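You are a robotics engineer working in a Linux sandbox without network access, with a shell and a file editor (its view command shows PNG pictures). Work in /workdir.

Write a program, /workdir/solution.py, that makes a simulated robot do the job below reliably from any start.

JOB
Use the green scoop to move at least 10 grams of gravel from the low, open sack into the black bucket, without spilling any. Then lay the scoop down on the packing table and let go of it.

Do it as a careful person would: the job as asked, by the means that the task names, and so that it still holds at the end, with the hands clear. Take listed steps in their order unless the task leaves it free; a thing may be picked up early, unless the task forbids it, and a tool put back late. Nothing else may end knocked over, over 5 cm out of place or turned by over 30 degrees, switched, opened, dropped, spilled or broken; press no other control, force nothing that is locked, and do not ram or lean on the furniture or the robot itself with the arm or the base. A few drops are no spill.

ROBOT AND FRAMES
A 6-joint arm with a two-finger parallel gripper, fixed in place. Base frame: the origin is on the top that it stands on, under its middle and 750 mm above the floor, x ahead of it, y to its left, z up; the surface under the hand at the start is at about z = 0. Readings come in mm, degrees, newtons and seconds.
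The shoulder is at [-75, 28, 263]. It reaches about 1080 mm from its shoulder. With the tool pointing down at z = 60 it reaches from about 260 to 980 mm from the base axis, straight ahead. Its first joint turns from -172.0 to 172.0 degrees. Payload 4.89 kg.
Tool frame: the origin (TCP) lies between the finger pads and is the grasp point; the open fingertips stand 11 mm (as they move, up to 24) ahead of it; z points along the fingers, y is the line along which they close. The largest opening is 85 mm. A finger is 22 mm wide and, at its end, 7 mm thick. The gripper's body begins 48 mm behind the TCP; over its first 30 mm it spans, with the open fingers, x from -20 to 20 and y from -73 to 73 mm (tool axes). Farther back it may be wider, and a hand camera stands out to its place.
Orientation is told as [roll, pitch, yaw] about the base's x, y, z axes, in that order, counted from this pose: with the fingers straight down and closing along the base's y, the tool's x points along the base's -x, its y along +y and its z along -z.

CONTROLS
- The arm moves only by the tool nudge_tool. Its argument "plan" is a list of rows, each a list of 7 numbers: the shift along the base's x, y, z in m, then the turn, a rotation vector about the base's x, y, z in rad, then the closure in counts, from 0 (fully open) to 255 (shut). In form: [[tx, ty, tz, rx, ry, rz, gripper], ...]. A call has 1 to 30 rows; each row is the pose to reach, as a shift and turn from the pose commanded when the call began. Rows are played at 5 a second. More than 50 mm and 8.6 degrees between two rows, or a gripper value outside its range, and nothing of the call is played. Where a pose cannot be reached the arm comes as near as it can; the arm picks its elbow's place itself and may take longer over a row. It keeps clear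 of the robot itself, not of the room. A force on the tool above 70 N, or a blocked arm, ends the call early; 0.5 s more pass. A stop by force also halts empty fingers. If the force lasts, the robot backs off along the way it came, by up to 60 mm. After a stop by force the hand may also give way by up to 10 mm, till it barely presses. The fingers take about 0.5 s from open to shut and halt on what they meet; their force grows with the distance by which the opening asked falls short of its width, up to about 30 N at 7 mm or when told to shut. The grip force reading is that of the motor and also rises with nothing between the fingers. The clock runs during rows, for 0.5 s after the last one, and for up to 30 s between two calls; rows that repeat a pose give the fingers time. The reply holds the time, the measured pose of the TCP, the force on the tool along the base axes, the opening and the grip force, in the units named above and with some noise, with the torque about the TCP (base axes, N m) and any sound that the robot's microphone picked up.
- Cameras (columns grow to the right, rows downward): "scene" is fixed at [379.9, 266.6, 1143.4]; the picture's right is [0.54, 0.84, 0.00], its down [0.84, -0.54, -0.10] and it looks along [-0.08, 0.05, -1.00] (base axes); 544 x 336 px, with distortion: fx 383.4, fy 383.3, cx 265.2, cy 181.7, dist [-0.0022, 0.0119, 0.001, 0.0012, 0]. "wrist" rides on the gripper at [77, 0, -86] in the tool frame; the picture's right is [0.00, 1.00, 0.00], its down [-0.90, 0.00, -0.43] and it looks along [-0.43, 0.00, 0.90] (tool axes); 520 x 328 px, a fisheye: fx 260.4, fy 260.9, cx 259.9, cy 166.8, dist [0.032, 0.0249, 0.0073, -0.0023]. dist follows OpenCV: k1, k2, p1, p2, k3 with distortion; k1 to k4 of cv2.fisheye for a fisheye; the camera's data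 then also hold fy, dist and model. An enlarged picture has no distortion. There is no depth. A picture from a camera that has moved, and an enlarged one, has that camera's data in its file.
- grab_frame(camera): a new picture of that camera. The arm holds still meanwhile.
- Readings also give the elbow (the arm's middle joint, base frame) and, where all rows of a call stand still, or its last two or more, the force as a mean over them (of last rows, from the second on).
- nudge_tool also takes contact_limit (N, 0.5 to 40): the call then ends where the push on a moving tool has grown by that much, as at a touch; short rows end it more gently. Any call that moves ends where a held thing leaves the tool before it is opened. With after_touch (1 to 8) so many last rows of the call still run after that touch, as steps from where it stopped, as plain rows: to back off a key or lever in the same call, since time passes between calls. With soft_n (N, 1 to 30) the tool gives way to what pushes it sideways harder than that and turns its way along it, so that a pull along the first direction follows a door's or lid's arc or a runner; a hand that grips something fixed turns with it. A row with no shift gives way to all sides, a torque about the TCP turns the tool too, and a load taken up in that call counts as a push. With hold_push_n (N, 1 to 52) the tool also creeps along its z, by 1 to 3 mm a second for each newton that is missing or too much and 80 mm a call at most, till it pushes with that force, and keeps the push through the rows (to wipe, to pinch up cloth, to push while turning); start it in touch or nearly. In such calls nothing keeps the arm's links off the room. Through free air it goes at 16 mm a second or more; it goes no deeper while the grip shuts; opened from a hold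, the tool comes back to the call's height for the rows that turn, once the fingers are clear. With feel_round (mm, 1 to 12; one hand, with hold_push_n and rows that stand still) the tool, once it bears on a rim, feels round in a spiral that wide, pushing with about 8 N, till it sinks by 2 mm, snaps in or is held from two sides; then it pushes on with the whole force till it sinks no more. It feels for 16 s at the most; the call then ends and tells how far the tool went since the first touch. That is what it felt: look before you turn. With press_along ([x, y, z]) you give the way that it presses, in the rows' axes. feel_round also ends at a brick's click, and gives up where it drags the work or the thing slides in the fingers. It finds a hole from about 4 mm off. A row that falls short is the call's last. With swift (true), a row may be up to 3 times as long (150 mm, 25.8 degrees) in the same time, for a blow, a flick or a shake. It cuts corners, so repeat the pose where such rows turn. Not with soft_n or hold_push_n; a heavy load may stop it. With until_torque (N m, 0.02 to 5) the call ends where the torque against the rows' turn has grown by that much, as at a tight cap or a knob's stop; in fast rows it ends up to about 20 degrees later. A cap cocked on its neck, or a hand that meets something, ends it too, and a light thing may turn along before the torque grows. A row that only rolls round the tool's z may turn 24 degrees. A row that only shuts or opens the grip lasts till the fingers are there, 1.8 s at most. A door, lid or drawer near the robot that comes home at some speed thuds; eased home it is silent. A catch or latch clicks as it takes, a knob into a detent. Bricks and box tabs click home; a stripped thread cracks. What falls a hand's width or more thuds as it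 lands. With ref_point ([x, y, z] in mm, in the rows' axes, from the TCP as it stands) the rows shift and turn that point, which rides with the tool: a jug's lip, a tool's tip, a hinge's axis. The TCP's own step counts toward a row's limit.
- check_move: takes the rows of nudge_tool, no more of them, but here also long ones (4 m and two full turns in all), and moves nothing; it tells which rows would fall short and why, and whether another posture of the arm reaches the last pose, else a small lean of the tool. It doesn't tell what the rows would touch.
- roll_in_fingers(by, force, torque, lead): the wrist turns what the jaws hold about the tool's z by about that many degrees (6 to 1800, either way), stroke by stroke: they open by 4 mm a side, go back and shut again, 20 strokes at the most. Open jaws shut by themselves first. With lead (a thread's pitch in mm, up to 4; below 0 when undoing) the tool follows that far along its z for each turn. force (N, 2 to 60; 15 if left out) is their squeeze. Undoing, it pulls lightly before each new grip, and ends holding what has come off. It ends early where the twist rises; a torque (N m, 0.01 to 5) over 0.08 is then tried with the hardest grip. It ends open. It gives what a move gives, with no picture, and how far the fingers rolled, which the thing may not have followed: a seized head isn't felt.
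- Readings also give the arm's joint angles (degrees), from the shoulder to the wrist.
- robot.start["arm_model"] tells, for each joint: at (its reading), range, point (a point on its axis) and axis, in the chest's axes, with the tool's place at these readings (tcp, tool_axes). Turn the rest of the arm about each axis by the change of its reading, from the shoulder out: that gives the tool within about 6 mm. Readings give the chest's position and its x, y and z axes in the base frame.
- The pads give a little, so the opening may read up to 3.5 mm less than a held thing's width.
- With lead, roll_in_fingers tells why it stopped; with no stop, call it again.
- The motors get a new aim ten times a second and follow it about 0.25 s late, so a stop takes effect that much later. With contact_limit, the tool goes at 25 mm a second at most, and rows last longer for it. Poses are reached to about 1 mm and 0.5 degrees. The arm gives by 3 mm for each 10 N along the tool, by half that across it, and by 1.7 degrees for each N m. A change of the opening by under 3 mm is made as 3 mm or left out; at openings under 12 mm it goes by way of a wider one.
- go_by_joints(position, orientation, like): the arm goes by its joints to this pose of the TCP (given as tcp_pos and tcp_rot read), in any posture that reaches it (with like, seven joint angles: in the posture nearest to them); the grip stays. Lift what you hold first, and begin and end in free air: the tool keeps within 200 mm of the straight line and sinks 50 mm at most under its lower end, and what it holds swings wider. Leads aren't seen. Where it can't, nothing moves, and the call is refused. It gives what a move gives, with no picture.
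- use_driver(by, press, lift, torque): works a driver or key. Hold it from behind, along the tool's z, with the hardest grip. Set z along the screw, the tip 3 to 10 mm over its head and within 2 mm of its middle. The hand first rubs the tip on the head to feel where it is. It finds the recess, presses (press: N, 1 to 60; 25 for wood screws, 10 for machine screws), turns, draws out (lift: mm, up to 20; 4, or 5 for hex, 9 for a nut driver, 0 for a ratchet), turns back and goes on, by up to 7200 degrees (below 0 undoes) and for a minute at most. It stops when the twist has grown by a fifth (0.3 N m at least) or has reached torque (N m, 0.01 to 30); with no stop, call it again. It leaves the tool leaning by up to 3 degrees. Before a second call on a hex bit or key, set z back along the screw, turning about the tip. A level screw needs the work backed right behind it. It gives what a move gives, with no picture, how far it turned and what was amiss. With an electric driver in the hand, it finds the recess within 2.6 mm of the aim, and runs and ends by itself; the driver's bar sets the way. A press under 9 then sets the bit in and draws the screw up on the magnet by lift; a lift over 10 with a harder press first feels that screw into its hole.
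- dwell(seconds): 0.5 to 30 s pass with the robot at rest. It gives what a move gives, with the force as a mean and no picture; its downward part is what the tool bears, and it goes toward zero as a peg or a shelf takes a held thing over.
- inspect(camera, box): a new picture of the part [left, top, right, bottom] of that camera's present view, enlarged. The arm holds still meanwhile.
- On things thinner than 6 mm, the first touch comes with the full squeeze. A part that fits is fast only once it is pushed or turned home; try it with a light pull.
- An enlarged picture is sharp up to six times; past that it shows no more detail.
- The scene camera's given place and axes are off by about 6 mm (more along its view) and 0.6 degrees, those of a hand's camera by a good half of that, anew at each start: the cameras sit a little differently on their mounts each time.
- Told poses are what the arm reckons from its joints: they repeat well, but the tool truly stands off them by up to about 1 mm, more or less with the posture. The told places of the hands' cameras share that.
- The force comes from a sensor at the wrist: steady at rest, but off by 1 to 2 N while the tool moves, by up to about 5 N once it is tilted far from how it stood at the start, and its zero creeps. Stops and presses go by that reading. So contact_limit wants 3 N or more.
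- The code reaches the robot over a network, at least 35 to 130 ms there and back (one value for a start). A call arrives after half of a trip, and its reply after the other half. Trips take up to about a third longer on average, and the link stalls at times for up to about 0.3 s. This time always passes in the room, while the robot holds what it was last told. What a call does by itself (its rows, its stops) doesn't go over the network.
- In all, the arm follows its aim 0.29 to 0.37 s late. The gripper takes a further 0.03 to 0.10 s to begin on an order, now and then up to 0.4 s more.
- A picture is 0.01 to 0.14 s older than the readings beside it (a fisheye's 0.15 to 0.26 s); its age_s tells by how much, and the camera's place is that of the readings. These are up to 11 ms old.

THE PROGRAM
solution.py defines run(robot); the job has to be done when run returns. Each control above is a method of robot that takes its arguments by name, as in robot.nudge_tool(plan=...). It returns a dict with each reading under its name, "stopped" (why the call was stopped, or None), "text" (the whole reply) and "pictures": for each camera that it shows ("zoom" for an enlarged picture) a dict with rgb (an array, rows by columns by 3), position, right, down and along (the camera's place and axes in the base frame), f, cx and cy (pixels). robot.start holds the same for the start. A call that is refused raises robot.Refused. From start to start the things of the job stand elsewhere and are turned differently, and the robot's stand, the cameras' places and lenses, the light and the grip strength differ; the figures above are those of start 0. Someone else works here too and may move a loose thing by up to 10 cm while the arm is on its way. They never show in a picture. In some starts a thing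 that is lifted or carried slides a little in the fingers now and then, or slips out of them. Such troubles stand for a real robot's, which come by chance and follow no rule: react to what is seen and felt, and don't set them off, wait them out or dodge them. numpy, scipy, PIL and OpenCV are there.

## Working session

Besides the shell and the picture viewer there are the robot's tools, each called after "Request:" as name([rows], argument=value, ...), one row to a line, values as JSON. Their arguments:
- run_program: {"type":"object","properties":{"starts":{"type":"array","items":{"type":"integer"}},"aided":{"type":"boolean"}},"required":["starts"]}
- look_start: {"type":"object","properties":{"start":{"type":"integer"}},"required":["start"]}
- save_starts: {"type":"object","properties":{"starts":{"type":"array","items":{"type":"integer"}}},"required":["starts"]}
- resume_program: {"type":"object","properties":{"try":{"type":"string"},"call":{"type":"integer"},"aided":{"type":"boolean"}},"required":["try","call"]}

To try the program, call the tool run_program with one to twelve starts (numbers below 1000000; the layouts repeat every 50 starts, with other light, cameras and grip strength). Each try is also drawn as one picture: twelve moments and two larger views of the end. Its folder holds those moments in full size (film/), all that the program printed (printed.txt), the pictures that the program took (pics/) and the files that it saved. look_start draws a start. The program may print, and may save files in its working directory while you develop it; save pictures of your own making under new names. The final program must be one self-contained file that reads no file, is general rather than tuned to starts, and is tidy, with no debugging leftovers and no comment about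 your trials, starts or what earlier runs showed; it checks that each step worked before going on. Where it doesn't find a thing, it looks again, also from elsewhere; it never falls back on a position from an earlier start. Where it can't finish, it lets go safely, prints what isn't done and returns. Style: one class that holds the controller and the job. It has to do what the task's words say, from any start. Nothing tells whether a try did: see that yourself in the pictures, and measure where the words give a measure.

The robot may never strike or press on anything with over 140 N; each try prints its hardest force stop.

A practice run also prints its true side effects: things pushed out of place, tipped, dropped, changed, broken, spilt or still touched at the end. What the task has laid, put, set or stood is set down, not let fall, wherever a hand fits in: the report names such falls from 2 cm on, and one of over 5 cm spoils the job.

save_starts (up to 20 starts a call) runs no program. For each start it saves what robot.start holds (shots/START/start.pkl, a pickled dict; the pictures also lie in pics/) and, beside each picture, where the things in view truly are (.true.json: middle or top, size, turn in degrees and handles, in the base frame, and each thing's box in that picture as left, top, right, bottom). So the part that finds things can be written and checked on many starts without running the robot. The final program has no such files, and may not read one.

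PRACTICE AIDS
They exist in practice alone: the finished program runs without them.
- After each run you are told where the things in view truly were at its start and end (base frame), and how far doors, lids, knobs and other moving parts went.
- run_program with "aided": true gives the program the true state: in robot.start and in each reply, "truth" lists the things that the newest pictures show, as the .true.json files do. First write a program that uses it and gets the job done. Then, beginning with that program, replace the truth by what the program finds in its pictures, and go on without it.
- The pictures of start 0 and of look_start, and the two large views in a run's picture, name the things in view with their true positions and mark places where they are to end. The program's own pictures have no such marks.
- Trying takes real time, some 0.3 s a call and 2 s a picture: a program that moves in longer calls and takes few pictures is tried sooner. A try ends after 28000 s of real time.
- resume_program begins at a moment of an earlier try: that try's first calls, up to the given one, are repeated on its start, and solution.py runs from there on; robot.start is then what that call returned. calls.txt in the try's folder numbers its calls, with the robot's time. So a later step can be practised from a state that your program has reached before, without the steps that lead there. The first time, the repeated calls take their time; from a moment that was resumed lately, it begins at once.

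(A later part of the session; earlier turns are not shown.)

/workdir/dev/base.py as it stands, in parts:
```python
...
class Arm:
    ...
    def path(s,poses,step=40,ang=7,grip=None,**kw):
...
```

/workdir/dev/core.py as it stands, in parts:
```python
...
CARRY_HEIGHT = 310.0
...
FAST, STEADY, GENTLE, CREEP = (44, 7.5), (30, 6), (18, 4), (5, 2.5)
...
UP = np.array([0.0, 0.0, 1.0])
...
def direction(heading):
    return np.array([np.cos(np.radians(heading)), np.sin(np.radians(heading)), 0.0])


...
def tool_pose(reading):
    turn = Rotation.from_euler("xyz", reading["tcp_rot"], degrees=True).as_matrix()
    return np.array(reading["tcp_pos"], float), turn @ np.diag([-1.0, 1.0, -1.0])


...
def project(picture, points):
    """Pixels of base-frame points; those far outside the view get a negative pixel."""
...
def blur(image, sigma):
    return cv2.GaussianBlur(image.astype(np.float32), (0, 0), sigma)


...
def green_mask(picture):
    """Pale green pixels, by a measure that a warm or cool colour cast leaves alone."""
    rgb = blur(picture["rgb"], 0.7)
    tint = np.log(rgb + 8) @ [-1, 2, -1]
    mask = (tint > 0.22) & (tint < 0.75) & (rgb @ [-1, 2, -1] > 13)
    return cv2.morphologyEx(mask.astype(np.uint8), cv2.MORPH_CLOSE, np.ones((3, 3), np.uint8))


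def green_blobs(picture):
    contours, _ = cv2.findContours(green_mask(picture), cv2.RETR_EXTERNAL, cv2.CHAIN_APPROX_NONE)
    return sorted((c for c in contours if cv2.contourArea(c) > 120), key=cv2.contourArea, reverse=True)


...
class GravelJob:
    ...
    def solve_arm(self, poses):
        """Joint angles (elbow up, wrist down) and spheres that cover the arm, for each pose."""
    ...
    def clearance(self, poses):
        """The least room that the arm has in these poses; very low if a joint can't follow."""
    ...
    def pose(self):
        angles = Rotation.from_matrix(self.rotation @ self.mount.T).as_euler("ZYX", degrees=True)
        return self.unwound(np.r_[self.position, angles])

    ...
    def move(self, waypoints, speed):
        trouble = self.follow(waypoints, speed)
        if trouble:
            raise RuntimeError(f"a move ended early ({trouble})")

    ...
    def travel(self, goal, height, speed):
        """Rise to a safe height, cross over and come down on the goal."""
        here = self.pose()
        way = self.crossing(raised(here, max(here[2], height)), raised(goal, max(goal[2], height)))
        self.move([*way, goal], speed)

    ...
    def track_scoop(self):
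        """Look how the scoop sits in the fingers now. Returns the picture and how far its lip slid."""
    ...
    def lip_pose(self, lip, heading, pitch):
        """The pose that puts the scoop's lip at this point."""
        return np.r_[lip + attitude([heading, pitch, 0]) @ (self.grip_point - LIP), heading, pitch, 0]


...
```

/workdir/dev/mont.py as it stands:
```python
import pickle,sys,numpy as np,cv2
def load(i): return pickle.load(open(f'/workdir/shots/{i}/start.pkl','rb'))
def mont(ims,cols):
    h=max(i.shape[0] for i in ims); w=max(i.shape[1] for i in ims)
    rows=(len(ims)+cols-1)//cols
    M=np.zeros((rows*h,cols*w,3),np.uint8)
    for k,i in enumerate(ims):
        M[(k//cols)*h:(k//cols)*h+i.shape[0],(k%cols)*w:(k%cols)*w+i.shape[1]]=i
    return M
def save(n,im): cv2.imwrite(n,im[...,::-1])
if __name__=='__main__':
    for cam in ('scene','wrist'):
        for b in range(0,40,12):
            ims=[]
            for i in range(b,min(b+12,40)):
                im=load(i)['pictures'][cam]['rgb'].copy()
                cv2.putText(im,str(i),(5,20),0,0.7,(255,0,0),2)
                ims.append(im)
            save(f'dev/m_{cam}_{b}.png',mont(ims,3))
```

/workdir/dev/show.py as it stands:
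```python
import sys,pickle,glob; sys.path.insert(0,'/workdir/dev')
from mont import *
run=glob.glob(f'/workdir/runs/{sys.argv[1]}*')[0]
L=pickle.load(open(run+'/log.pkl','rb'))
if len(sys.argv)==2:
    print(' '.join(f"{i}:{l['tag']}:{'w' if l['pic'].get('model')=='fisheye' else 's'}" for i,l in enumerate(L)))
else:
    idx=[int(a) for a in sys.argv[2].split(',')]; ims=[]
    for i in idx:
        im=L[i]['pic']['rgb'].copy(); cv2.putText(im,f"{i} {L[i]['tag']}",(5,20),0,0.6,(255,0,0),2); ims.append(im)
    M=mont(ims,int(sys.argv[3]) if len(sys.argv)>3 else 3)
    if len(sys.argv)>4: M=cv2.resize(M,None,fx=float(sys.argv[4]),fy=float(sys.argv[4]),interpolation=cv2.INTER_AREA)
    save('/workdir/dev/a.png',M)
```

```bash
cd /workdir && cat runs/008_start3/printed.txt | cut -c1-400; cat runs/007_start0/printed.txt | cut -c1-300; ls runs/007_start0; python3 dev/show.py 007; cat shots/0/pics/000_scene.true.json | head -c 5000
```

```text
{'stopped': None, 'text': 'every row is in reach', 'every row is in reach': '', 'truth': [{'name': 'plastic scoop', 'centre': [59.0, 570.0, 21.0], 'size': [253.0, 82.0, 43.0], 'yaw': -91.0, 'tilt': 0, 'foot_top_z': [-1.0, 44.0], 'handles': [[60.0, 631.0, 37.0]]}, {'name': 'open gravel sack', 'centre': [566.0, 464.0, 68.0], 'size': [361.0, 275.0, 135.0], 'yaw': -90.0, 'tilt': 0, 'foot_top_z': [0.0,
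{'stopped': None, 'text': "would fall short: row 2 (row 2: the arm would meet the robot's body; short by 363.0 mm and 0.0 degrees; no clear posture reaches the last pose from here)", 'would fall short': "row 2 (row 2: the arm would meet the robot's body; short by 363.0 mm and 0.0 degrees; no clear posture reaches the last pose from here)", 'truth': [{'name': 'plastic scoop', 'centre': [59.0, 570.0
{'centre': array([578.6, 455.6, 126.5]), 'back': np.float64(1.0483569517942626), 'half': array([104.1, 157.4])} [301. 333. 208.]
[ -9.7 554.5 -87.5] [298. 333. 208.] [-1.7 -2.9  0.8 -1.9 -3.1  0.7] [-1.9 -2.8  1.4 -1.8 -3.4  0.3] 38.8 [-11.8, 600.4, 310.0] [0.1, 25.2, 92.9] [0.5, -0.4, -1.2] [0.02, 0.06, -0.03] 35.3 33.2
0 52.4 [487.3, 321.1, 252.6] [-0.2, -5.3, -124.1] [0.0, 0.0, 0.0] [0.0, 0.01, 0.02] 35.3 32.6 [ 0.6 -0.3  3.1  0.1 -1.2 -1. ] 0.3 ([508.0, 348.0, 217.0], 54.0, 30) 39
1 54.8 [496.9, 334.5, 238.0] [-0.9, -5.8, -124.5] [-0.7, -0.5, 1.6] [0.06, -0.16, -0.02] 35.3 33.0 [ 0.4 -0.3  3.4  0.1 -1.8 -1.7] 1.7 ([517.0, 361.0, 202.0], 54.0, 30) 39
2 57.1 [505.5, 347.1, 227.8] [-1.1, -6.3, -124.5] [-0.9, -2.0, 2.8] [0.09, -0.11, -0.03] 35.3 33.2 [ 0.2 -0.3  3.3  0.1 -2.4 -1.5] 2.1 ([526.0, 374.0, 192.0], 54.0, 30) 44
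3 59.1 [511.3, 356.1, 220.7] [-1.3, -5.6, -124.6] [-1.1, -3.4, 2.9] [0.05, -0.05, -0.09] 35.3 32.5 [ 0.1 -0.3  3.3  0.1 -2.5 -1.3] 0.2 ([532.0, 383.0, 185.0], 54.0, 29) 39
4 61.2 [515.0, 362.2, 209.6] [-1.0, -1.4, -124.5] [-0.9, -2.4, 2.4] [0.02, 0.06, -0.02] 35.3 33.0 [-0.3 -0.1  3.9  0.2 -3.  -0.9] 1.3 ([537.0, 391.0, 177.0], 54.0, 25) 39
5 63.4 [511.2, 356.3, 193.4] [-0.8, 5.9, -124.5] [-0.9, -2.4, 2.1] [-0.05, 0.12, -0.02] 35.3 32.8 [-0.6 -0.1  2.6 -0.  -2.2 -0. ] 1.3 ([535.0, 388.0, 165.0], 54.0, 18) 27
6 65.7 [507.3, 349.7, 180.8] [-0.1, 14.8, -124.0] [0.7, -0.3, 0.4] [-0.06, 0.18, 0.01] 35.3 33.1 [-0.6 -0.1  2.  -0.1 -1.6 -0.1] 1.2 ([534.0, 385.0, 159.0], 54.0, 9) 16
7 68.0 [503.7, 344.0, 180.5] [0.0, 23.4, -124.1] [1.0, 0.9, 0.1] [-0.15, 0.19, 0.01] 35.3 32.9 [-0.7 -0.1  1.8  0.1 -1.4 -0.3] 0.5 ([532.0, 381.0, 166.0], 54.0, 1) 16
8 70.4 [501.5, 341.7, 185.5] [-0.2, 33.5, -124.2] [1.1, 0.6, -0.2] [-0.09, 0.18, 0.01] 35.3 32.2 [-0.6 -0.   1.2  0.1 -0.9 -0.4] 1.0 ([530.0, 381.0, 179.0], 54.0, 10) 13
9 72.5 [500.1, 339.9, 194.0] [-0.9, 44.1, -124.7] [1.5, 1.1, 0.2] [-0.15, 0.24, 0.03] 35.3 33.1 [-0.1 -0.1  1.7  0.2 -0.8 -1.2] 1.0 ([529.0, 379.0, 197.0], 54.0, 20) 11
10 74.3 [499.2, 337.6, 199.2] [-1.9, 49.3, -125.1] [1.4, 0.8, 0.0] [-0.11, 0.22, 0.05] 35.3 32.5 [-0.2 -0.2  2.3  0.3 -1.3 -0.8] 1.0 ([528.0, 376.0, 206.0], 54.0, 25) 11
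11 76.2 [498.2, 335.5, 204.9] [-1.2, 53.8, -124.6] [1.8, 0.8, -0.4] [-0.07, 0.2, 0.08] 35.3 33.5 [ 0.3 -0.1  3.1  0.5 -1.6 -1.4] 0.5 ([526.0, 374.0, 216.0], 54.0, 30) 12
12 78.0 [497.9, 335.6, 206.5] [-2.7, 58.2, -125.9] [1.8, 0.8, -0.3] [-0.05, 0.2, 0.09] 35.3 32.5 [ 0.5 -0.   3.6  0.4 -1.8 -0.7] 0.1 ([526.0, 373.0, 221.0], 53.0, 34) 10
11.4 [69.8, 572.9, 35.9] [0.0, 40.1, 175.9] [0.5, -1.5, -2.4] [0.17, -0.18, 0.13] 62.0 0.1
13.4 [69.8, 572.8, 35.8] [0.0, 40.1, 175.9] [0.4, -1.3, -1.9] [0.16, -0.18, 0.13] 35.6 30.0
15.2 [69.8, 572.8, 35.8] [0.0, 40.1, 175.9] [0.3, -1.3, -1.8] [0.15, -0.18, 0.11] 35.6 29.7
16.7 [69.8, 572.6, 76.1] [0.0, 40.0, 175.9] [0.7, -1.8, -3.3] [0.19, -0.19, 0.13] 35.6 30.1
{'centre': [117.0, 569.0, 61.0], 'yaw': -4.0, 'tilt': 1}
18.4 [69.8, 572.6, 75.9] [0.0, 40.1, 175.9] [0.7, -2.0, -3.5] [0.22, -0.2, 0.16] 35.6 29.4
{'centre': [593.0, 363.0, 208.0], 'yaw': 90.0, 'tilt': 45}
37.2 [592.6, 327.4, 261.1] [-0.1, 5.2, -90.0] [-0.4, -1.8, 3.9] [0.01, -0.03, -0.02] 34.3 29.7
0 38.8 [592.3, 337.5, 249.5] [-0.1, 5.0, -90.0] [-0.7, -3.2, 5.5] [-0.08, -0.06, -0.04] 34.3 30.1
{'centre': [592.0, 373.0, 196.0], 'yaw': 90.0, 'tilt': 45}
1 40.3 [592.4, 346.8, 240.6] [-0.2, 4.9, -90.0] [-0.9, -5.1, 7.7] [-0.11, 0.0, 0.0] 34.3 30.4
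{'centre': [592.0, 382.0, 186.0], 'yaw': 90.0, 'tilt': 45}
2 41.7 [592.6, 356.5, 233.3] [-0.3, 4.9, -89.9] [-1.4, -6.7, 8.9] [-0.06, 0.1, 0.08] 34.3 29.8
{'centre': [592.0, 391.0, 179.0], 'yaw': 90.0, 'tilt': 46}
3 43.3 [592.8, 366.5, 226.4] [0.2, 6.9, -89.8] [-0.6, -8.0, 11.8] [-0.04, 0.05, 0.02] 34.3 30.0
{'centre': [592.0, 399.0, 174.0], 'yaw': 91.0, 'tilt': 48}
4 44.8 [593.0, 375.3, 217.9] [0.3, 9.6, -89.8] [-0.8, -9.2, 11.9] [-0.11, -0.02, 0.03] 34.3 29.8
{'centre': [593.0, 408.0, 167.0], 'yaw': 90.0, 'tilt': 47}
5 46.2 [593.0, 378.3, 206.2] [0.2, 13.5, -89.9] [-0.6, -14.6, 13.9] [-0.73, 0.03, -0.01] 34.3 30.0
{'centre': [593.0, 414.0, 157.0], 'yaw': 90.0, 'tilt': 45}
6 48.1 [593.0, 372.1, 181.3] [0.1, 23.3, -89.8] [-1.8, -14.5, 12.0] [-0.72, -0.09, 0.0] 34.3 29.4
{'centre': [593.0, 415.0, 139.0], 'yaw': 90.0, 'tilt': 35}
7 49.8 [592.9, 364.3, 162.7] [0.3, 32.9, -89.7] [-2.0, -12.6, 6.1] [-1.14, -0.02, -0.06] 34.6 29.8
{'centre': [593.0, 414.0, 128.0], 'yaw': 90.0, 'tilt': 25}
8 51.4 [591.5, 360.6, 151.9] [0.4, 42.6, -89.9] [-2.4, -4.8, -1.2] [-1.37, -0.15, -0.16] 34.6 29.7
{'centre': [592.0, 415.0, 126.0], 'yaw': 90.0, 'tilt': 16}
9 53.0 [592.3, 362.8, 156.6] [0.3, 53.8, -89.8] [-2.5, 0.8, -3.9] [-0.72, -0.14, -0.18] 34.6 29.8
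{'centre': [592.0, 421.0, 142.0], 'yaw': 90.0, 'tilt': 5}
54.7 [592.4, 362.6, 156.7] [0.2, 53.8, -89.8] [-2.4, 1.0, -3.9] [-0.76, -0.14, -0.18] 34.6 29.5
calls.txt
film
film.png
log.pkl
pics
printed.txt
solution.py
{"time_s": 0.0, "things": [{"name": "plastic scoop", "centre": [116.0, 569.0, 21.0], "size": [253.0, 82.0, 43.0], "yaw": -4.0, "tilt": 0, "foot_top_z": [-1.0, 44.0], "handles": [[55.0, 574.0, 37.0]], "box": [279, 50, 331, 131]}, {"name": "open gravel sack", "centre": [566.0, 464.0, 68.0], "size": [361.0, 275.0, 135.0], "yaw": -90.0, "tilt": 0, "foot_top_z": [0.0, 135.0], "box": [277, 168, 428, 297]}, {"name": "bucket", "centre": [206.0, 353.0, 105.0], "size": [220.0, 217.0, 210.0], "yaw": -28.0, "tilt": 0, "foot_top_z": [0.0, 210.0], "box": [212, 94, 302, 183]}, {"name": "packing table top", "top": [294.0, -17.0, 0.0], "size": [1425.0, 828.0], "yaw": -90.0}, {"name": "bucket handle", "centre": [156.0, 260.0, 184.0], "handles": [[151.0, 251.0, 184.0]], "moves": "turns", "axis": [0.88, -0.48, 0.0], "pivot": [206.0, 353.0, 190.0], "now": 93.0, "shut_open": [93.0, -93.0], "box": [207, 94, 260, 185]}, {"name": "right near flap", "centre": [320.0, 786.0, 200.0], "handles": [[320.0, 765.0, 200.0]], "moves": "turns", "axis": [1.0, 0.01, 0.0], "pivot": [320.0, 813.0, 202.0], "now": 0.1, "shut_open": [90.0, 0.0], "box": [402, 63, 443, 107]}]}Traceback (most recent call last):
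  File "/workdir/dev/show.py", line 6, in <module>
    print(' '.join(f"{i}:{l['tag']}:{'w' if l['pic'].get('model')=='fisheye' else 's'}" for i,l in enumerate(L)))
          ~~~~~~~~^^^^^^^^^^^^^^^^^^^^^^^^^^^^^^^^^^^^^^^^^^^^^^^^^^^^^^^^^^^^^^^^^^^^^^^^^^^^^^^^^^^^^^^^^^^^^^
  File "/workdir/dev/show.py", line 6, in <genexpr>
    print(' '.join(f"{i}:{l['tag']}:{'w' if l['pic'].get('model')=='fisheye' else 's'}" for i,l in enumerate(L)))
                          ~^^^^^^^
TypeError: tuple indices must be integers or slices, not str
```

```bash
cd /workdir && sed -n 400,415p dev/core.py; python3 dev/show.py 008; ls runs/007_start0/pics runs/008_start3/film; cat dev/mont.py
```

```text
            np.arctan2((tool[:, :, 1] * link).sum(1), -(tool[:, :, 0] * link).sum(1))])
        elbow = self.base + self.upper_arm * (np.sin(lift)[:, None] * forward + np.cos(lift)[:, None] * UP)
        forearm_end = knee - self.side_offset * side
        links = [wrist - d * link for d in (50, 100, 135)] + [knee - d * side for d in (50, 90, 130, 165)]
        links += [forearm_end + share * (elbow - forearm_end) for share in (0.15, 0.3, 0.5)]
        centres = np.concatenate([poses[:, None, :3] + HAND_SPHERES[:, :3] @ tool.transpose(0, 2, 1),
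                                  np.stack(links, 1)], 1)
        return joints, centres, np.r_[HAND_SPHERES[:, 3], np.full(len(links), 47.0)]

    def bucket_gap(self, points):
        """Distance from the bucket, taken as solid and with its bail hanging at any side."""
        radius = np.linalg.norm(points[..., :2] - self.bucket[:2], axis=-1)
        z = points[..., 2]
        body = np.hypot(np.maximum(radius - 82 - 0.1 * z, 0), np.maximum(z - BUCKET_HEIGHT, 0))
        rim = np.hypot(np.maximum(radius - BUCKET_RADIUS - 15, 0), np.maximum(np.abs(z - 191) - 20, 0))
        return np.minimum(body, rim)
0::s 1::w 2::w 3::w 4::s 5::w 6::s 7::w 8::w 9::s 10::w 11::w 12::s 13::w 14::w 15::w 16::w 17::w 18:dig0:w 19:dig1:w 20:dig2:w 21:dig3:w 22:dig4:w 23:dig5:w 24:dig6:w 25:dig7:w 26:dig8:w 27:dig9:w 28:dig10:w 29:dig11:w 30:dig12:w
runs/007_start0/pics:
000_scene.json
000_scene.png
000_wrist.json
000_wrist.png
004_wrist.json
004_wrist.png
006_wrist.json
006_wrist.png
008_wrist.json
008_wrist.png
012_wrist.json
012_wrist.png
015_wrist.json
015_wrist.png
026_wrist.json
026_wrist.png
028_scene.json
028_scene.png
030_wrist.json
030_wrist.png
032_wrist.json
032_wrist.png
034_wrist.json
034_wrist.png
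037_wrist.json
037_wrist.png
039_wrist.json
039_wrist.png
041_wrist.json
041_wrist.png
043_wrist.json
043_wrist.png
046_wrist.json
046_wrist.png
048_wrist.json
048_wrist.png
050_wrist.json
050_wrist.png
052_scene.json
052_scene.png

runs/008_start3/film:
00_0s.png
01_0s.png
02_6s.png
03_10s.png
04_20s.png
05_22s.png
06_36s.png
07_44s.png
08_55s.png
09_61s.png
10_74s.png
11_78s.png
import pickle,sys,numpy as np,cv2
def load(i): return pickle.load(open(f'/workdir/shots/{i}/start.pkl','rb'))
def mont(ims,cols):
    h=max(i.shape[0] for i in ims); w=max(i.shape[1] for i in ims)
    rows=(len(ims)+cols-1)//cols
    M=np.zeros((rows*h,cols*w,3),np.uint8)
    for k,i in enumerate(ims):
        M[(k//cols)*h:(k//cols)*h+i.shape[0],(k%cols)*w:(k%cols)*w+i.shape[1]]=i
    return M
def save(n,im): cv2.imwrite(n,im[...,::-1])
if __name__=='__main__':
    for cam in ('scene','wrist'):
        for b in range(0,40,12):
            ims=[]
            for i in range(b,min(b+12,40)):
                im=load(i)['pictures'][cam]['rgb'].copy()
                cv2.putText(im,str(i),(5,20),0,0.7,(255,0,0),2)
                ims.append(im)
            save(f'dev/m_{cam}_{b}.png',mont(ims,3))
```

View /workdir/runs/008_start3/film.png

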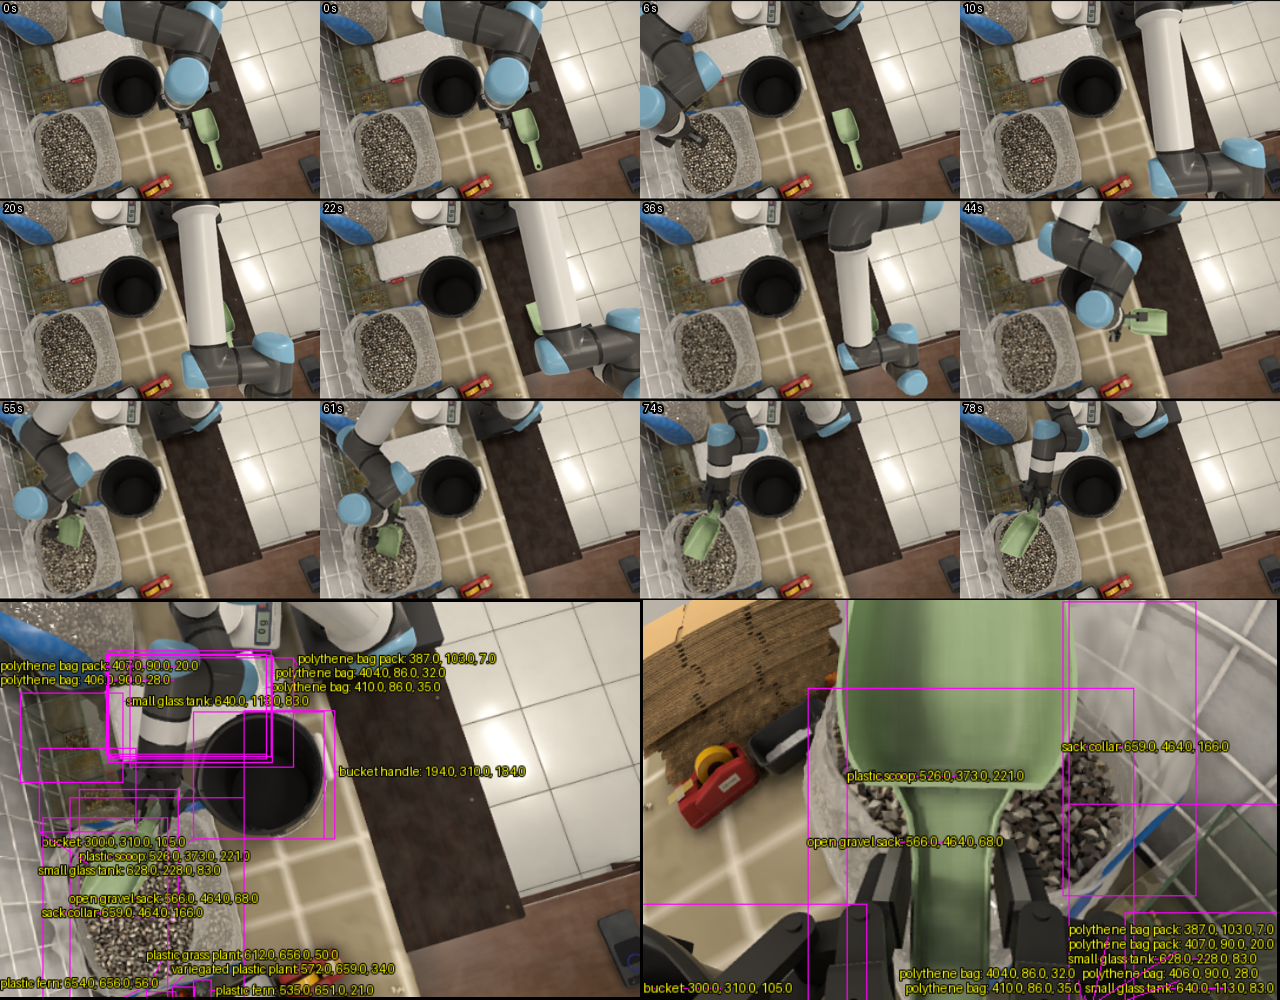

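```bash
cd /workdir && python3 - <<'E'
import sys; sys.path.insert(0,'dev')
from mont import *
import glob
fs=sorted(glob.glob('runs/007_start0/pics/*_wrist.png'))[5:]
ims=[]
for f in fs:
    im=cv2.imread(f)[...,::-1].copy(); cv2.putText(im,f[-13:-4],(5,20),0,0.6,(255,0,0),2); ims.append(im)
ims.append(cv2.imread('runs/007_start0/pics/052_scene.png')[...,::-1])
ims.append(cv2.imread('runs/008_start3/film/11_78s.png')[...,::-1])
print([i.shape for i in ims])
save('dev/a.png',mont([cv2.resize(i,(520,328)) for i in ims],3))
E
```

```text
[(328, 520, 3), (328, 520, 3), (328, 520, 3), (328, 520, 3), (328, 520, 3), (328, 520, 3), (328, 520, 3), (328, 520, 3), (328, 520, 3), (328, 520, 3), (328, 520, 3), (328, 520, 3), (336, 544, 3), (400, 640, 3)]
```

View /workdir/dev/a.png

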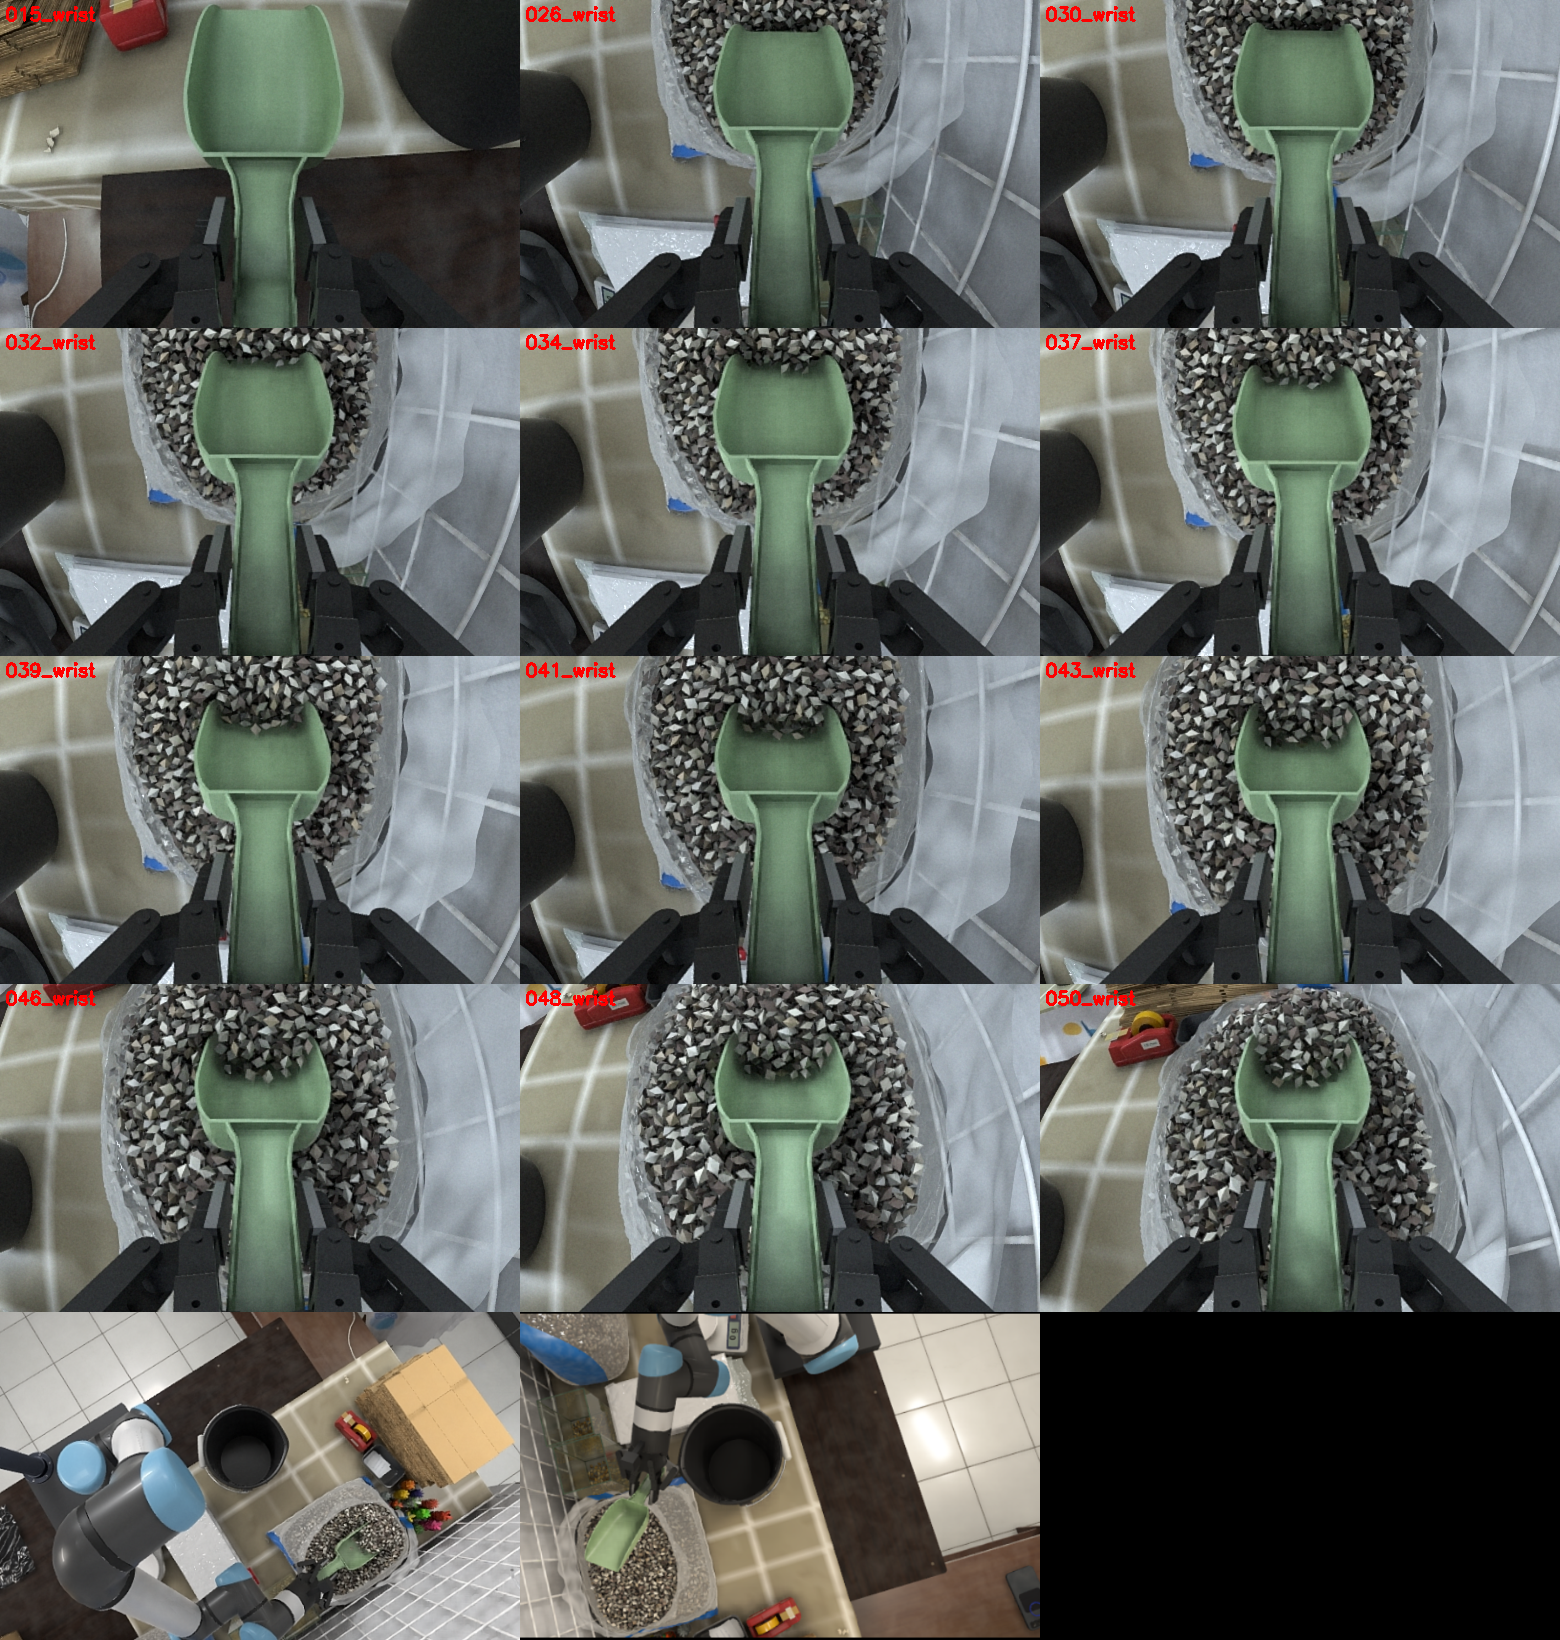

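```bash
cd /workdir && cut -c1-150 runs/008_start3/calls.txt | sed -n 1,75p; python3 - <<'E'
import pickle,numpy as np
L=pickle.load(open('runs/008_start3/log.pkl','rb'))
for i in (17,18): print(L[i]['state'].keys(), L[i]['state']['position'], L[i]['reading']['t'])
print(L[18]['reading']['text'])
E
```

```text
1 0.0 s check_move
2 0.1 s check_move
3 0.2 s grab_frame
4 0.2 s grab_frame
5 3.6 s nudge_tool
6 3.7 s grab_frame
7 5.5 s nudge_tool
8 5.5 s grab_frame
9 6.0 s grab_frame
10 10.0 s nudge_tool
11 10.1 s grab_frame
12 10.3 s grab_frame
13 10.4 s check_move
14 12.7 s nudge_tool
15 12.8 s grab_frame
16 15.1 s nudge_tool
17 15.1 s grab_frame
18 16.8 s nudge_tool
19 19.7 s nudge_tool
20 19.7 s grab_frame
21 19.9 s grab_frame
22 22.0 s nudge_tool
23 22.1 s grab_frame
24 22.3 s grab_frame
25 22.4 s check_move
26 24.7 s nudge_tool
27 24.8 s grab_frame
28 27.0 s nudge_tool
29 27.1 s grab_frame
30 29.5 s nudge_tool
31 29.6 s grab_frame
32 31.7 s nudge_tool
33 33.4 s nudge_tool
34 33.5 s grab_frame
35 35.7 s nudge_tool
36 35.8 s grab_frame
37 38.8 s nudge_tool
38 43.9 s nudge_tool
39 49.0 s nudge_tool
40 52.4 s nudge_tool
41 52.4 s grab_frame
42 54.8 s nudge_tool
43 54.9 s grab_frame
44 57.1 s nudge_tool
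45 57.1 s grab_frame
46 59.1 s nudge_tool
47 59.2 s grab_frame
48 61.2 s nudge_tool
49 61.2 s grab_frame
50 63.4 s nudge_tool
51 63.5 s grab_frame
52 65.7 s nudge_tool
53 65.8 s grab_frame
54 68.0 s nudge_tool
55 68.0 s grab_frame
56 70.4 s nudge_tool
57 70.5 s grab_frame
58 72.5 s nudge_tool
59 72.5 s grab_frame
60 74.3 s nudge_tool
61 74.4 s grab_frame
62 76.2 s nudge_tool
63 76.2 s grab_frame
64 78.0 s nudge_tool
65 78.1 s grab_frame
dict_keys(['position', 'rotation', 'closure', 'base', 'upper_arm', 'forearm', 'wrist_link', 'side_offset', 'hand_length', 'joint_range', 'camera_turn', 'camera_place', 'mount', 'grip_point', 'scoop', 'bucket', 'sack', 'first_mount', 'slip', 'first_slip']) [-11.6713172  600.41957568  94.        ] 35.7
dict_keys(['position', 'rotation', 'closure', 'base', 'upper_arm', 'forearm', 'wrist_link', 'side_offset', 'hand_length', 'joint_range', 'camera_turn', 'camera_place', 'mount', 'grip_point', 'scoop', 'bucket', 'sack', 'first_mount', 'slip', 'first_slip', 'tag']) [487.60601241 320.60552362 252.78610032] 52.4
t: 52.4
tcp_pos: [487.3, 321.1, 252.6]
tcp_rot: [-0.2, -5.3, -124.1]
wrist_force: [0.0, 0.0, 0.0]
wrist_torque: [0.0, 0.01, 0.02]
opening: 35.3
grasp_force: 32.6
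joint angles: [23.6, 12.2, 0.0, 104.6, 112.3, 92.7, 147.8]
elbow: [139.0, 41.9, 678.1]
joints allow a turn about the tool's z of: [20.0, -320.0]
chest position: [-0.1, 0.0, 263.1]
chest axes: [[1.0, 0.0, 0.0], [0.0, 1.0, 0.0], [0.0, 0.0, 1.0]]
```

```bash
cd /workdir && cat > dev/dbg.py <<'E'

import pickle,time,glob
np.set_printoptions(precision=2,suppress=True,linewidth=200)
def truth(r,n='plastic scoop'):
    for t in r.get('truth',[]) or []:
        if t['name']==n: return t['centre'],t['yaw'],t['tilt']
def brief(r): return ' '.join(str(r[k]) for k in ('t','tcp_pos','tcp_rot','wrist_force','wrist_torque','opening','grasp_force'))
class Dbg(GravelJob):
    log=[]
    def note(s,pic,r=None):
        s.log.append(dict(pic=pic,truth=r and r.get('truth'),reading={k:v for k,v in s.reading.items() if k not in('pictures','truth')},state={k:v for k,v in s.__dict__.items() if k not in('robot','reading','tr')},tag=getattr(s,'tag','')))
    def look(s,camera):
        r=s.robot.grab_frame(camera=camera); s.tr=r
        s.note(r['pictures'][camera],r)
        return r['pictures'][camera]
    def zoom(s,camera,box):
        r=s.robot.inspect(camera=camera,box=[int(b) for b in box]); s.note(r['pictures']['zoom'],r)
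        return r['pictures']['zoom']
    def play(s,poses,**o):
        t=super().play(poses,**o)
        if t: print('TROUBLE',t,brief(s.reading))
        else:
            j=s.solve_arm(poses[-1])[0][0]; e=np.abs(j-np.delete(s.reading['joint angles'],2)).max()
            if e>2.5: print('JOINTS',j,s.reading['joint angles'])
        if 'heard' in s.reading['text']: print('HEARD',s.reading['t'],[l for l in s.reading['text'].split('\n') if 'heard' in l])
        return t
    def dump(s): pickle.dump(s.log,open('log.pkl','wb'))
    @classmethod
    def restore(c,robot,state):
        s=c.__new__(c); s.__dict__.update(state); s.robot=robot
        s.reading=robot.dwell(seconds=0.5); s.position,s.rotation=tool_pose(s.reading)
        return s
E
cat > dev/emb.py <<'E'
"""python3 dev/emb.py RUN IDX xfile : build solution.py with the logged state embedded"""
import sys,pickle,glob,base64
src=open('/workdir/dev/core.py').read()+open('/workdir/dev/dbg.py').read()
if len(sys.argv)>2:
    L=pickle.load(open(glob.glob(f'/workdir/runs/{sys.argv[2]}*')[0]+'/log.pkl','rb'))
    src+='\nimport base64\nSTATE=pickle.loads(base64.b64decode(%r))\n'%base64.b64encode(pickle.dumps(L[int(sys.argv[3])]['state']))
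open('/workdir/solution.py','w').write(src+open(f'/workdir/dev/{sys.argv[1]}.py').read())
E
sed -i '1s/.*/"""python3 dev\/emb.py xfile [RUN IDX]: build solution.py with the logged state embedded"""/' dev/emb.py
cat > dev/x2.py <<'E'
def run(robot):
    j=Dbg.restore(robot,STATE)
    try:
        j.bucket=np.array([300,310,208.]); j.sack['centre']=np.array([585,464,122.])
        h=j.sack['back']+65; c=j.sack['centre']; e=direction(h)
        def L(s,z,p): return j.lip_pose(c+s*e+z*UP,h,p)
        def B(x,s,z,p): return L(s+(126-x)*np.cos(np.radians(p)),z-(126-x)*np.sin(np.radians(p)),p)
        def rep(tag):
            j.tag=tag; _,d=j.track_scoop(); print(tag,brief(j.reading),j.slip-j.first_slip,round(d,1),truth(j.tr),round(j.clearance(j.pose())))
        check=L(40,140,-25)
        def weigh(tag,pic=True):
            j.move([check],GENTLE); j.tag=tag
            for k in range(2):
                r=robot.dwell(seconds=2); print('W',tag,brief(r))
            if pic:
                rep(tag); p=j.look('scene'); u=project(p,c+[0,0,100]); j.zoom('scene',[max(u[0]-65,0),max(u[1]-50,0),min(u[0]+65,544),min(u[1]+50,336)])
        def dump():
            j.move([L(20,70,10),L(0,30,45),L(0,25,60)],GENTLE); robot.dwell(seconds=1); j.move([L(0,70,30)],GENTLE)
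        j.travel(check,CARRY_HEIGHT,STEADY); weigh('w0')
        for name,p,depth in (('A',40,42),('B',28,42)):
            t=1/np.tan(np.radians(p)); s0=-depth*t/2
            j.move([L(s0-25*t,25,p)],GENTLE); rep(name+'0')
            for d in (depth/2,depth):
                j.move([L(s0+d*t,-d,p)],CREEP); rep(name+'in')
            s1=s0+depth*t
            for k,(ds,dz,q) in enumerate([(6,8,p-10),(10,22,p-20),(12,42,p-30),(12,70,p-42)]):
                j.move([L(s1+ds,dz-depth,q)],CREEP); rep(name+f'up{k}')
            weigh(name+'full'); dump(); weigh(name+'empty')
    finally: j.dump()
E
python3 dev/emb.py x2 008 17
```

```text
(no output)
```

Request:
resume_program(try="008_start3", call=37, aided=true)

```text
start 3: the program crashed; ended at 62 s after 11 calls; force stops 0; side effects: scoop is still touched; picture: runs/009_start3/film.png
truly, at the start (base frame, mm): plastic scoop middle [59.0, 570.0, 21.0], turned -91.0 degrees; open gravel sack middle [566.0, 464.0, 68.0], turned -90.0 degrees; bucket middle [300.0, 310.0, 105.0], turned -90.0 degrees; packing table top top [294.0, -17.0, 0.0], turned -90.0 degrees; bucket handle middle [194.0, 310.0, 184.0], turned to 93.0 degrees (shut 93.0, open -93.0); right near flap middle [320.0, 786.0, 200.0], turned to 0.1 degrees (shut 90.0, open 0.0); right lower flap middle [366.0, 787.0, 197.0], turned to 0.0 degrees (shut 90.0, open 0.0)
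truly, at the end (base frame, mm): plastic scoop middle [531.0, 337.0, 243.0], turned 63.0 degrees; open gravel sack middle [566.0, 464.0, 68.0], turned -90.0 degrees; bucket middle [300.0, 310.0, 105.0], turned -90.0 degrees; packing table top top [294.0, -17.0, 0.0], turned -90.0 degrees; sack collar middle [659.0, 464.0, 166.0], its own corners [[567.0, 616.0, 131.0], [566.0, 314.0, 131.0], [694.0, 382.0, 226.0], [692.0, 564.0, 211.0]], 18% lying open; small glass tank middle [628.0, 228.0, 83.0], turned -90.0 degrees; small glass tank middle [640.0, 113.0, 83.0], turned -90.0 degrees; bucket handle middle [194.0, 310.0, 184.0], turned to 93.0 degrees (shut 93.0, open -93.0); polythene bag middle [410.0, 86.0, 35.0]; polythene bag middle [406.0, 90.0, 28.0]; polythene bag middle [404.0, 86.0, 32.0]; polythene bag pack middle [407.0, 90.0, 20.0], turned -91.0 degrees; polythene bag pack middle [387.0, 103.0, 7.0], turned -91.0 degrees; plastic fern middle [535.0, 651.0, 21.0], turned -90.0 degrees; variegated plastic plant middle [572.0, 659.0, 34.0], turned -90.0 degrees; plastic grass plant middle [612.0, 656.0, 50.0], turned -90.0 degrees
truly, parts that move: bucket handle turns from 93 (shut) to -93 (open) degrees: 93 at the start, 93 to 93 on the way, 93 at the end; right near flap turns from 90 (shut) to 0 (open) degrees: 0.1 at the start, 0.1 to 0.1 on the way, 0.1 at the end; right lower flap turns from 90 (shut) to 0 (open) degrees: 0 at the start, 0 to 0 on the way, 0 at the end; right upper flap turns from 90 (shut) to 0 (open) degrees: 0.4 at the start, 0.4 to 0.4 on the way, 0.4 at the end; box near wall turns from 0 (shut) to 90 (open) degrees: -0 at the start, -0 to -0 on the way, -0 at the end; tape roll turns from 0 (shut) to 360 (open) degrees: -0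 at the start, -0 to -0 on the way, -0 at the end; left near flap turns from 90 (shut) to 0 (open) degrees: 0.1 at the start, 0.1 to 0.1 on the way, 0.1 at the end; left lower flap turns from 90 (shut) to 0 (open) degrees: 0 at the start, 0 to 0 on the way, 0 at the end
W w0 54.2 [532.5, 346.1, 218.5] [0.3, 50.0, -113.6] [1.7, 0.8, 0.9] [-0.2, 0.25, 0.09] 35.3 32.7
W w0 56.8 [532.5, 346.1, 218.5] [0.3, 50.0, -113.6] [1.3, 0.7, 0.7] [-0.16, 0.21, 0.06] 35.3 33.0
w0 51.7 [532.5, 346.1, 218.5] [0.3, 50.0, -113.6] [1.3, 0.7, 0.7] [-0.18, 0.21, 0.05] 35.3 32.7 [-0.43  0.01  2.04  0.33 -0.45 -0.41] 1.2 ([554.0, 389.0, 226.0], 64.0, 26) 45
Traceback (most recent call last):
  File "solution.py", line 762, in run
    j.move([L(s0-25*t,25,p)],GENTLE); rep(name+'0')
                                      ~~~^^^^^^^^^^
  File "solution.py", line 749, in rep
    j.tag=tag; _,d=j.track_scoop(); print(tag,brief(j.reading),j.slip-j.first_slip,round(d,1),truth(j.tr),round(j.clearance(j.pose())))
                   ~~~~~~~~~~~~~^^
  File "solution.py", line 680, in track_scoop
    raise RuntimeError("the scoop has left the fingers")
RuntimeError: the scoop has left the fingers
```

```bash
cd /workdir; python3 dev/show.py 009; python3 dev/show.py 009 0,1,2,3 2; python3 - <<'E'
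import pickle,numpy as np
L=pickle.load(open('runs/009_start3/log.pkl','rb'))
print(L[-1]['reading']['text']); print(L[2]['pic']['rgb'].shape, {k:v for k,v in L[2]['pic'].items() if k!='rgb'})
E
```

```text
0:w0:w 1:w0:s 2:w0:s 3:A0:w
t: 61.9
tcp_pos: [517.8, 313.4, 283.9]
tcp_rot: [-0.1, -15.6, -114.2]
wrist_force: [0.7, 0.1, -0.6]
wrist_torque: [-0.03, 0.09, -0.02]
opening: 35.3
grasp_force: 32.8
joint angles: [24.9, 17.7, 0.0, 91.7, 97.4, 100.0, 140.2]
elbow: [174.1, 61.2, 668.1]
joints allow a turn about the tool's z of: [30.0, -310.0]
chest position: [-0.1, 0.0, 263.1]
chest axes: [[1.0, 0.0, 0.0], [0.0, 1.0, 0.0], [0.0, 0.0, 1.0]]
(333, 544, 3) {'position': array([ 260.6,  531.3, 1133.9]), 'right': array([-0.9603,  0.2791,  0.    ]), 'down': array([ 0.2773,  0.954 , -0.1138]), 'along': array([-0.0318, -0.1093, -0.9935]), 'f': 1557.9, 'cx': 841.9, 'cy': -54.0, 'age_s': 0.086}
```

View /workdir/dev/a.png

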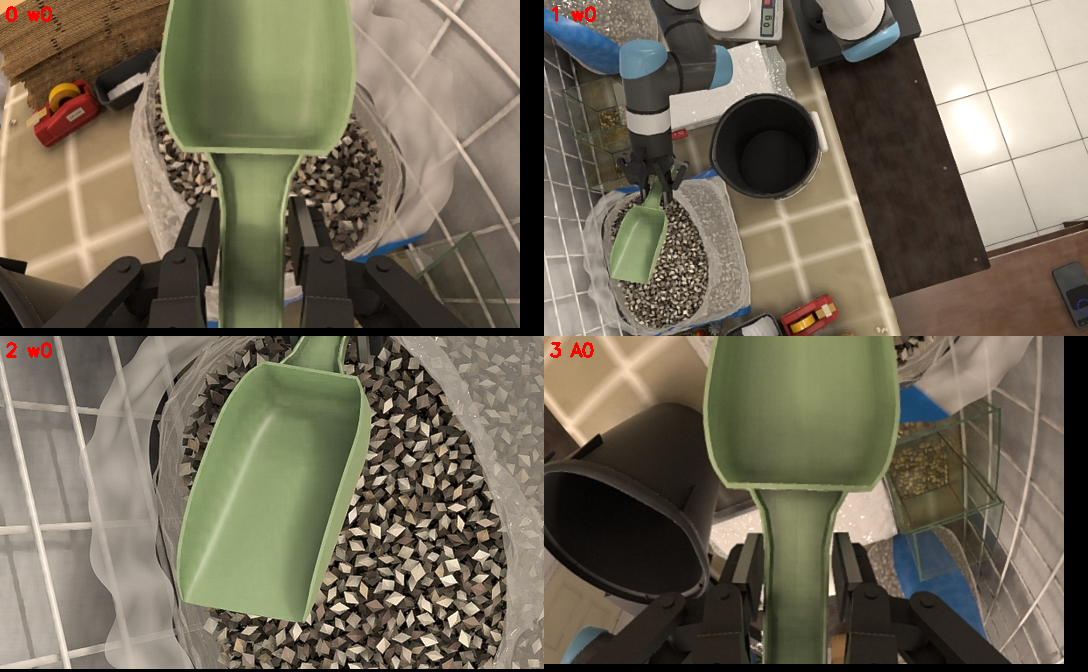

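```bash
cd /workdir && cat > dev/t1.py <<'E'
import sys,pickle; sys.path.insert(0,'dev')
from mont import *
exec(open('dev/core.py').read())
L=pickle.load(open('runs/009_start3/log.pkl','rb'))
ims=[]
for i in (0,3):
    p=L[i]['pic']; rgb=blur(p['rgb'],0.7); tint=np.log(rgb+8)@[-1,2,-1]
    m=green_mask(p); im=p['rgb'].copy(); cv2.drawContours(im,green_blobs(p),0,(255,0,0),1)
    ims+=[im,cv2.applyColorMap(np.clip(tint*255,0,255).astype(np.uint8),cv2.COLORMAP_JET)[...,::-1]]
save('dev/a.png',mont(ims,2))
E
python3 dev/t1.py
```

```text
(no output)
```

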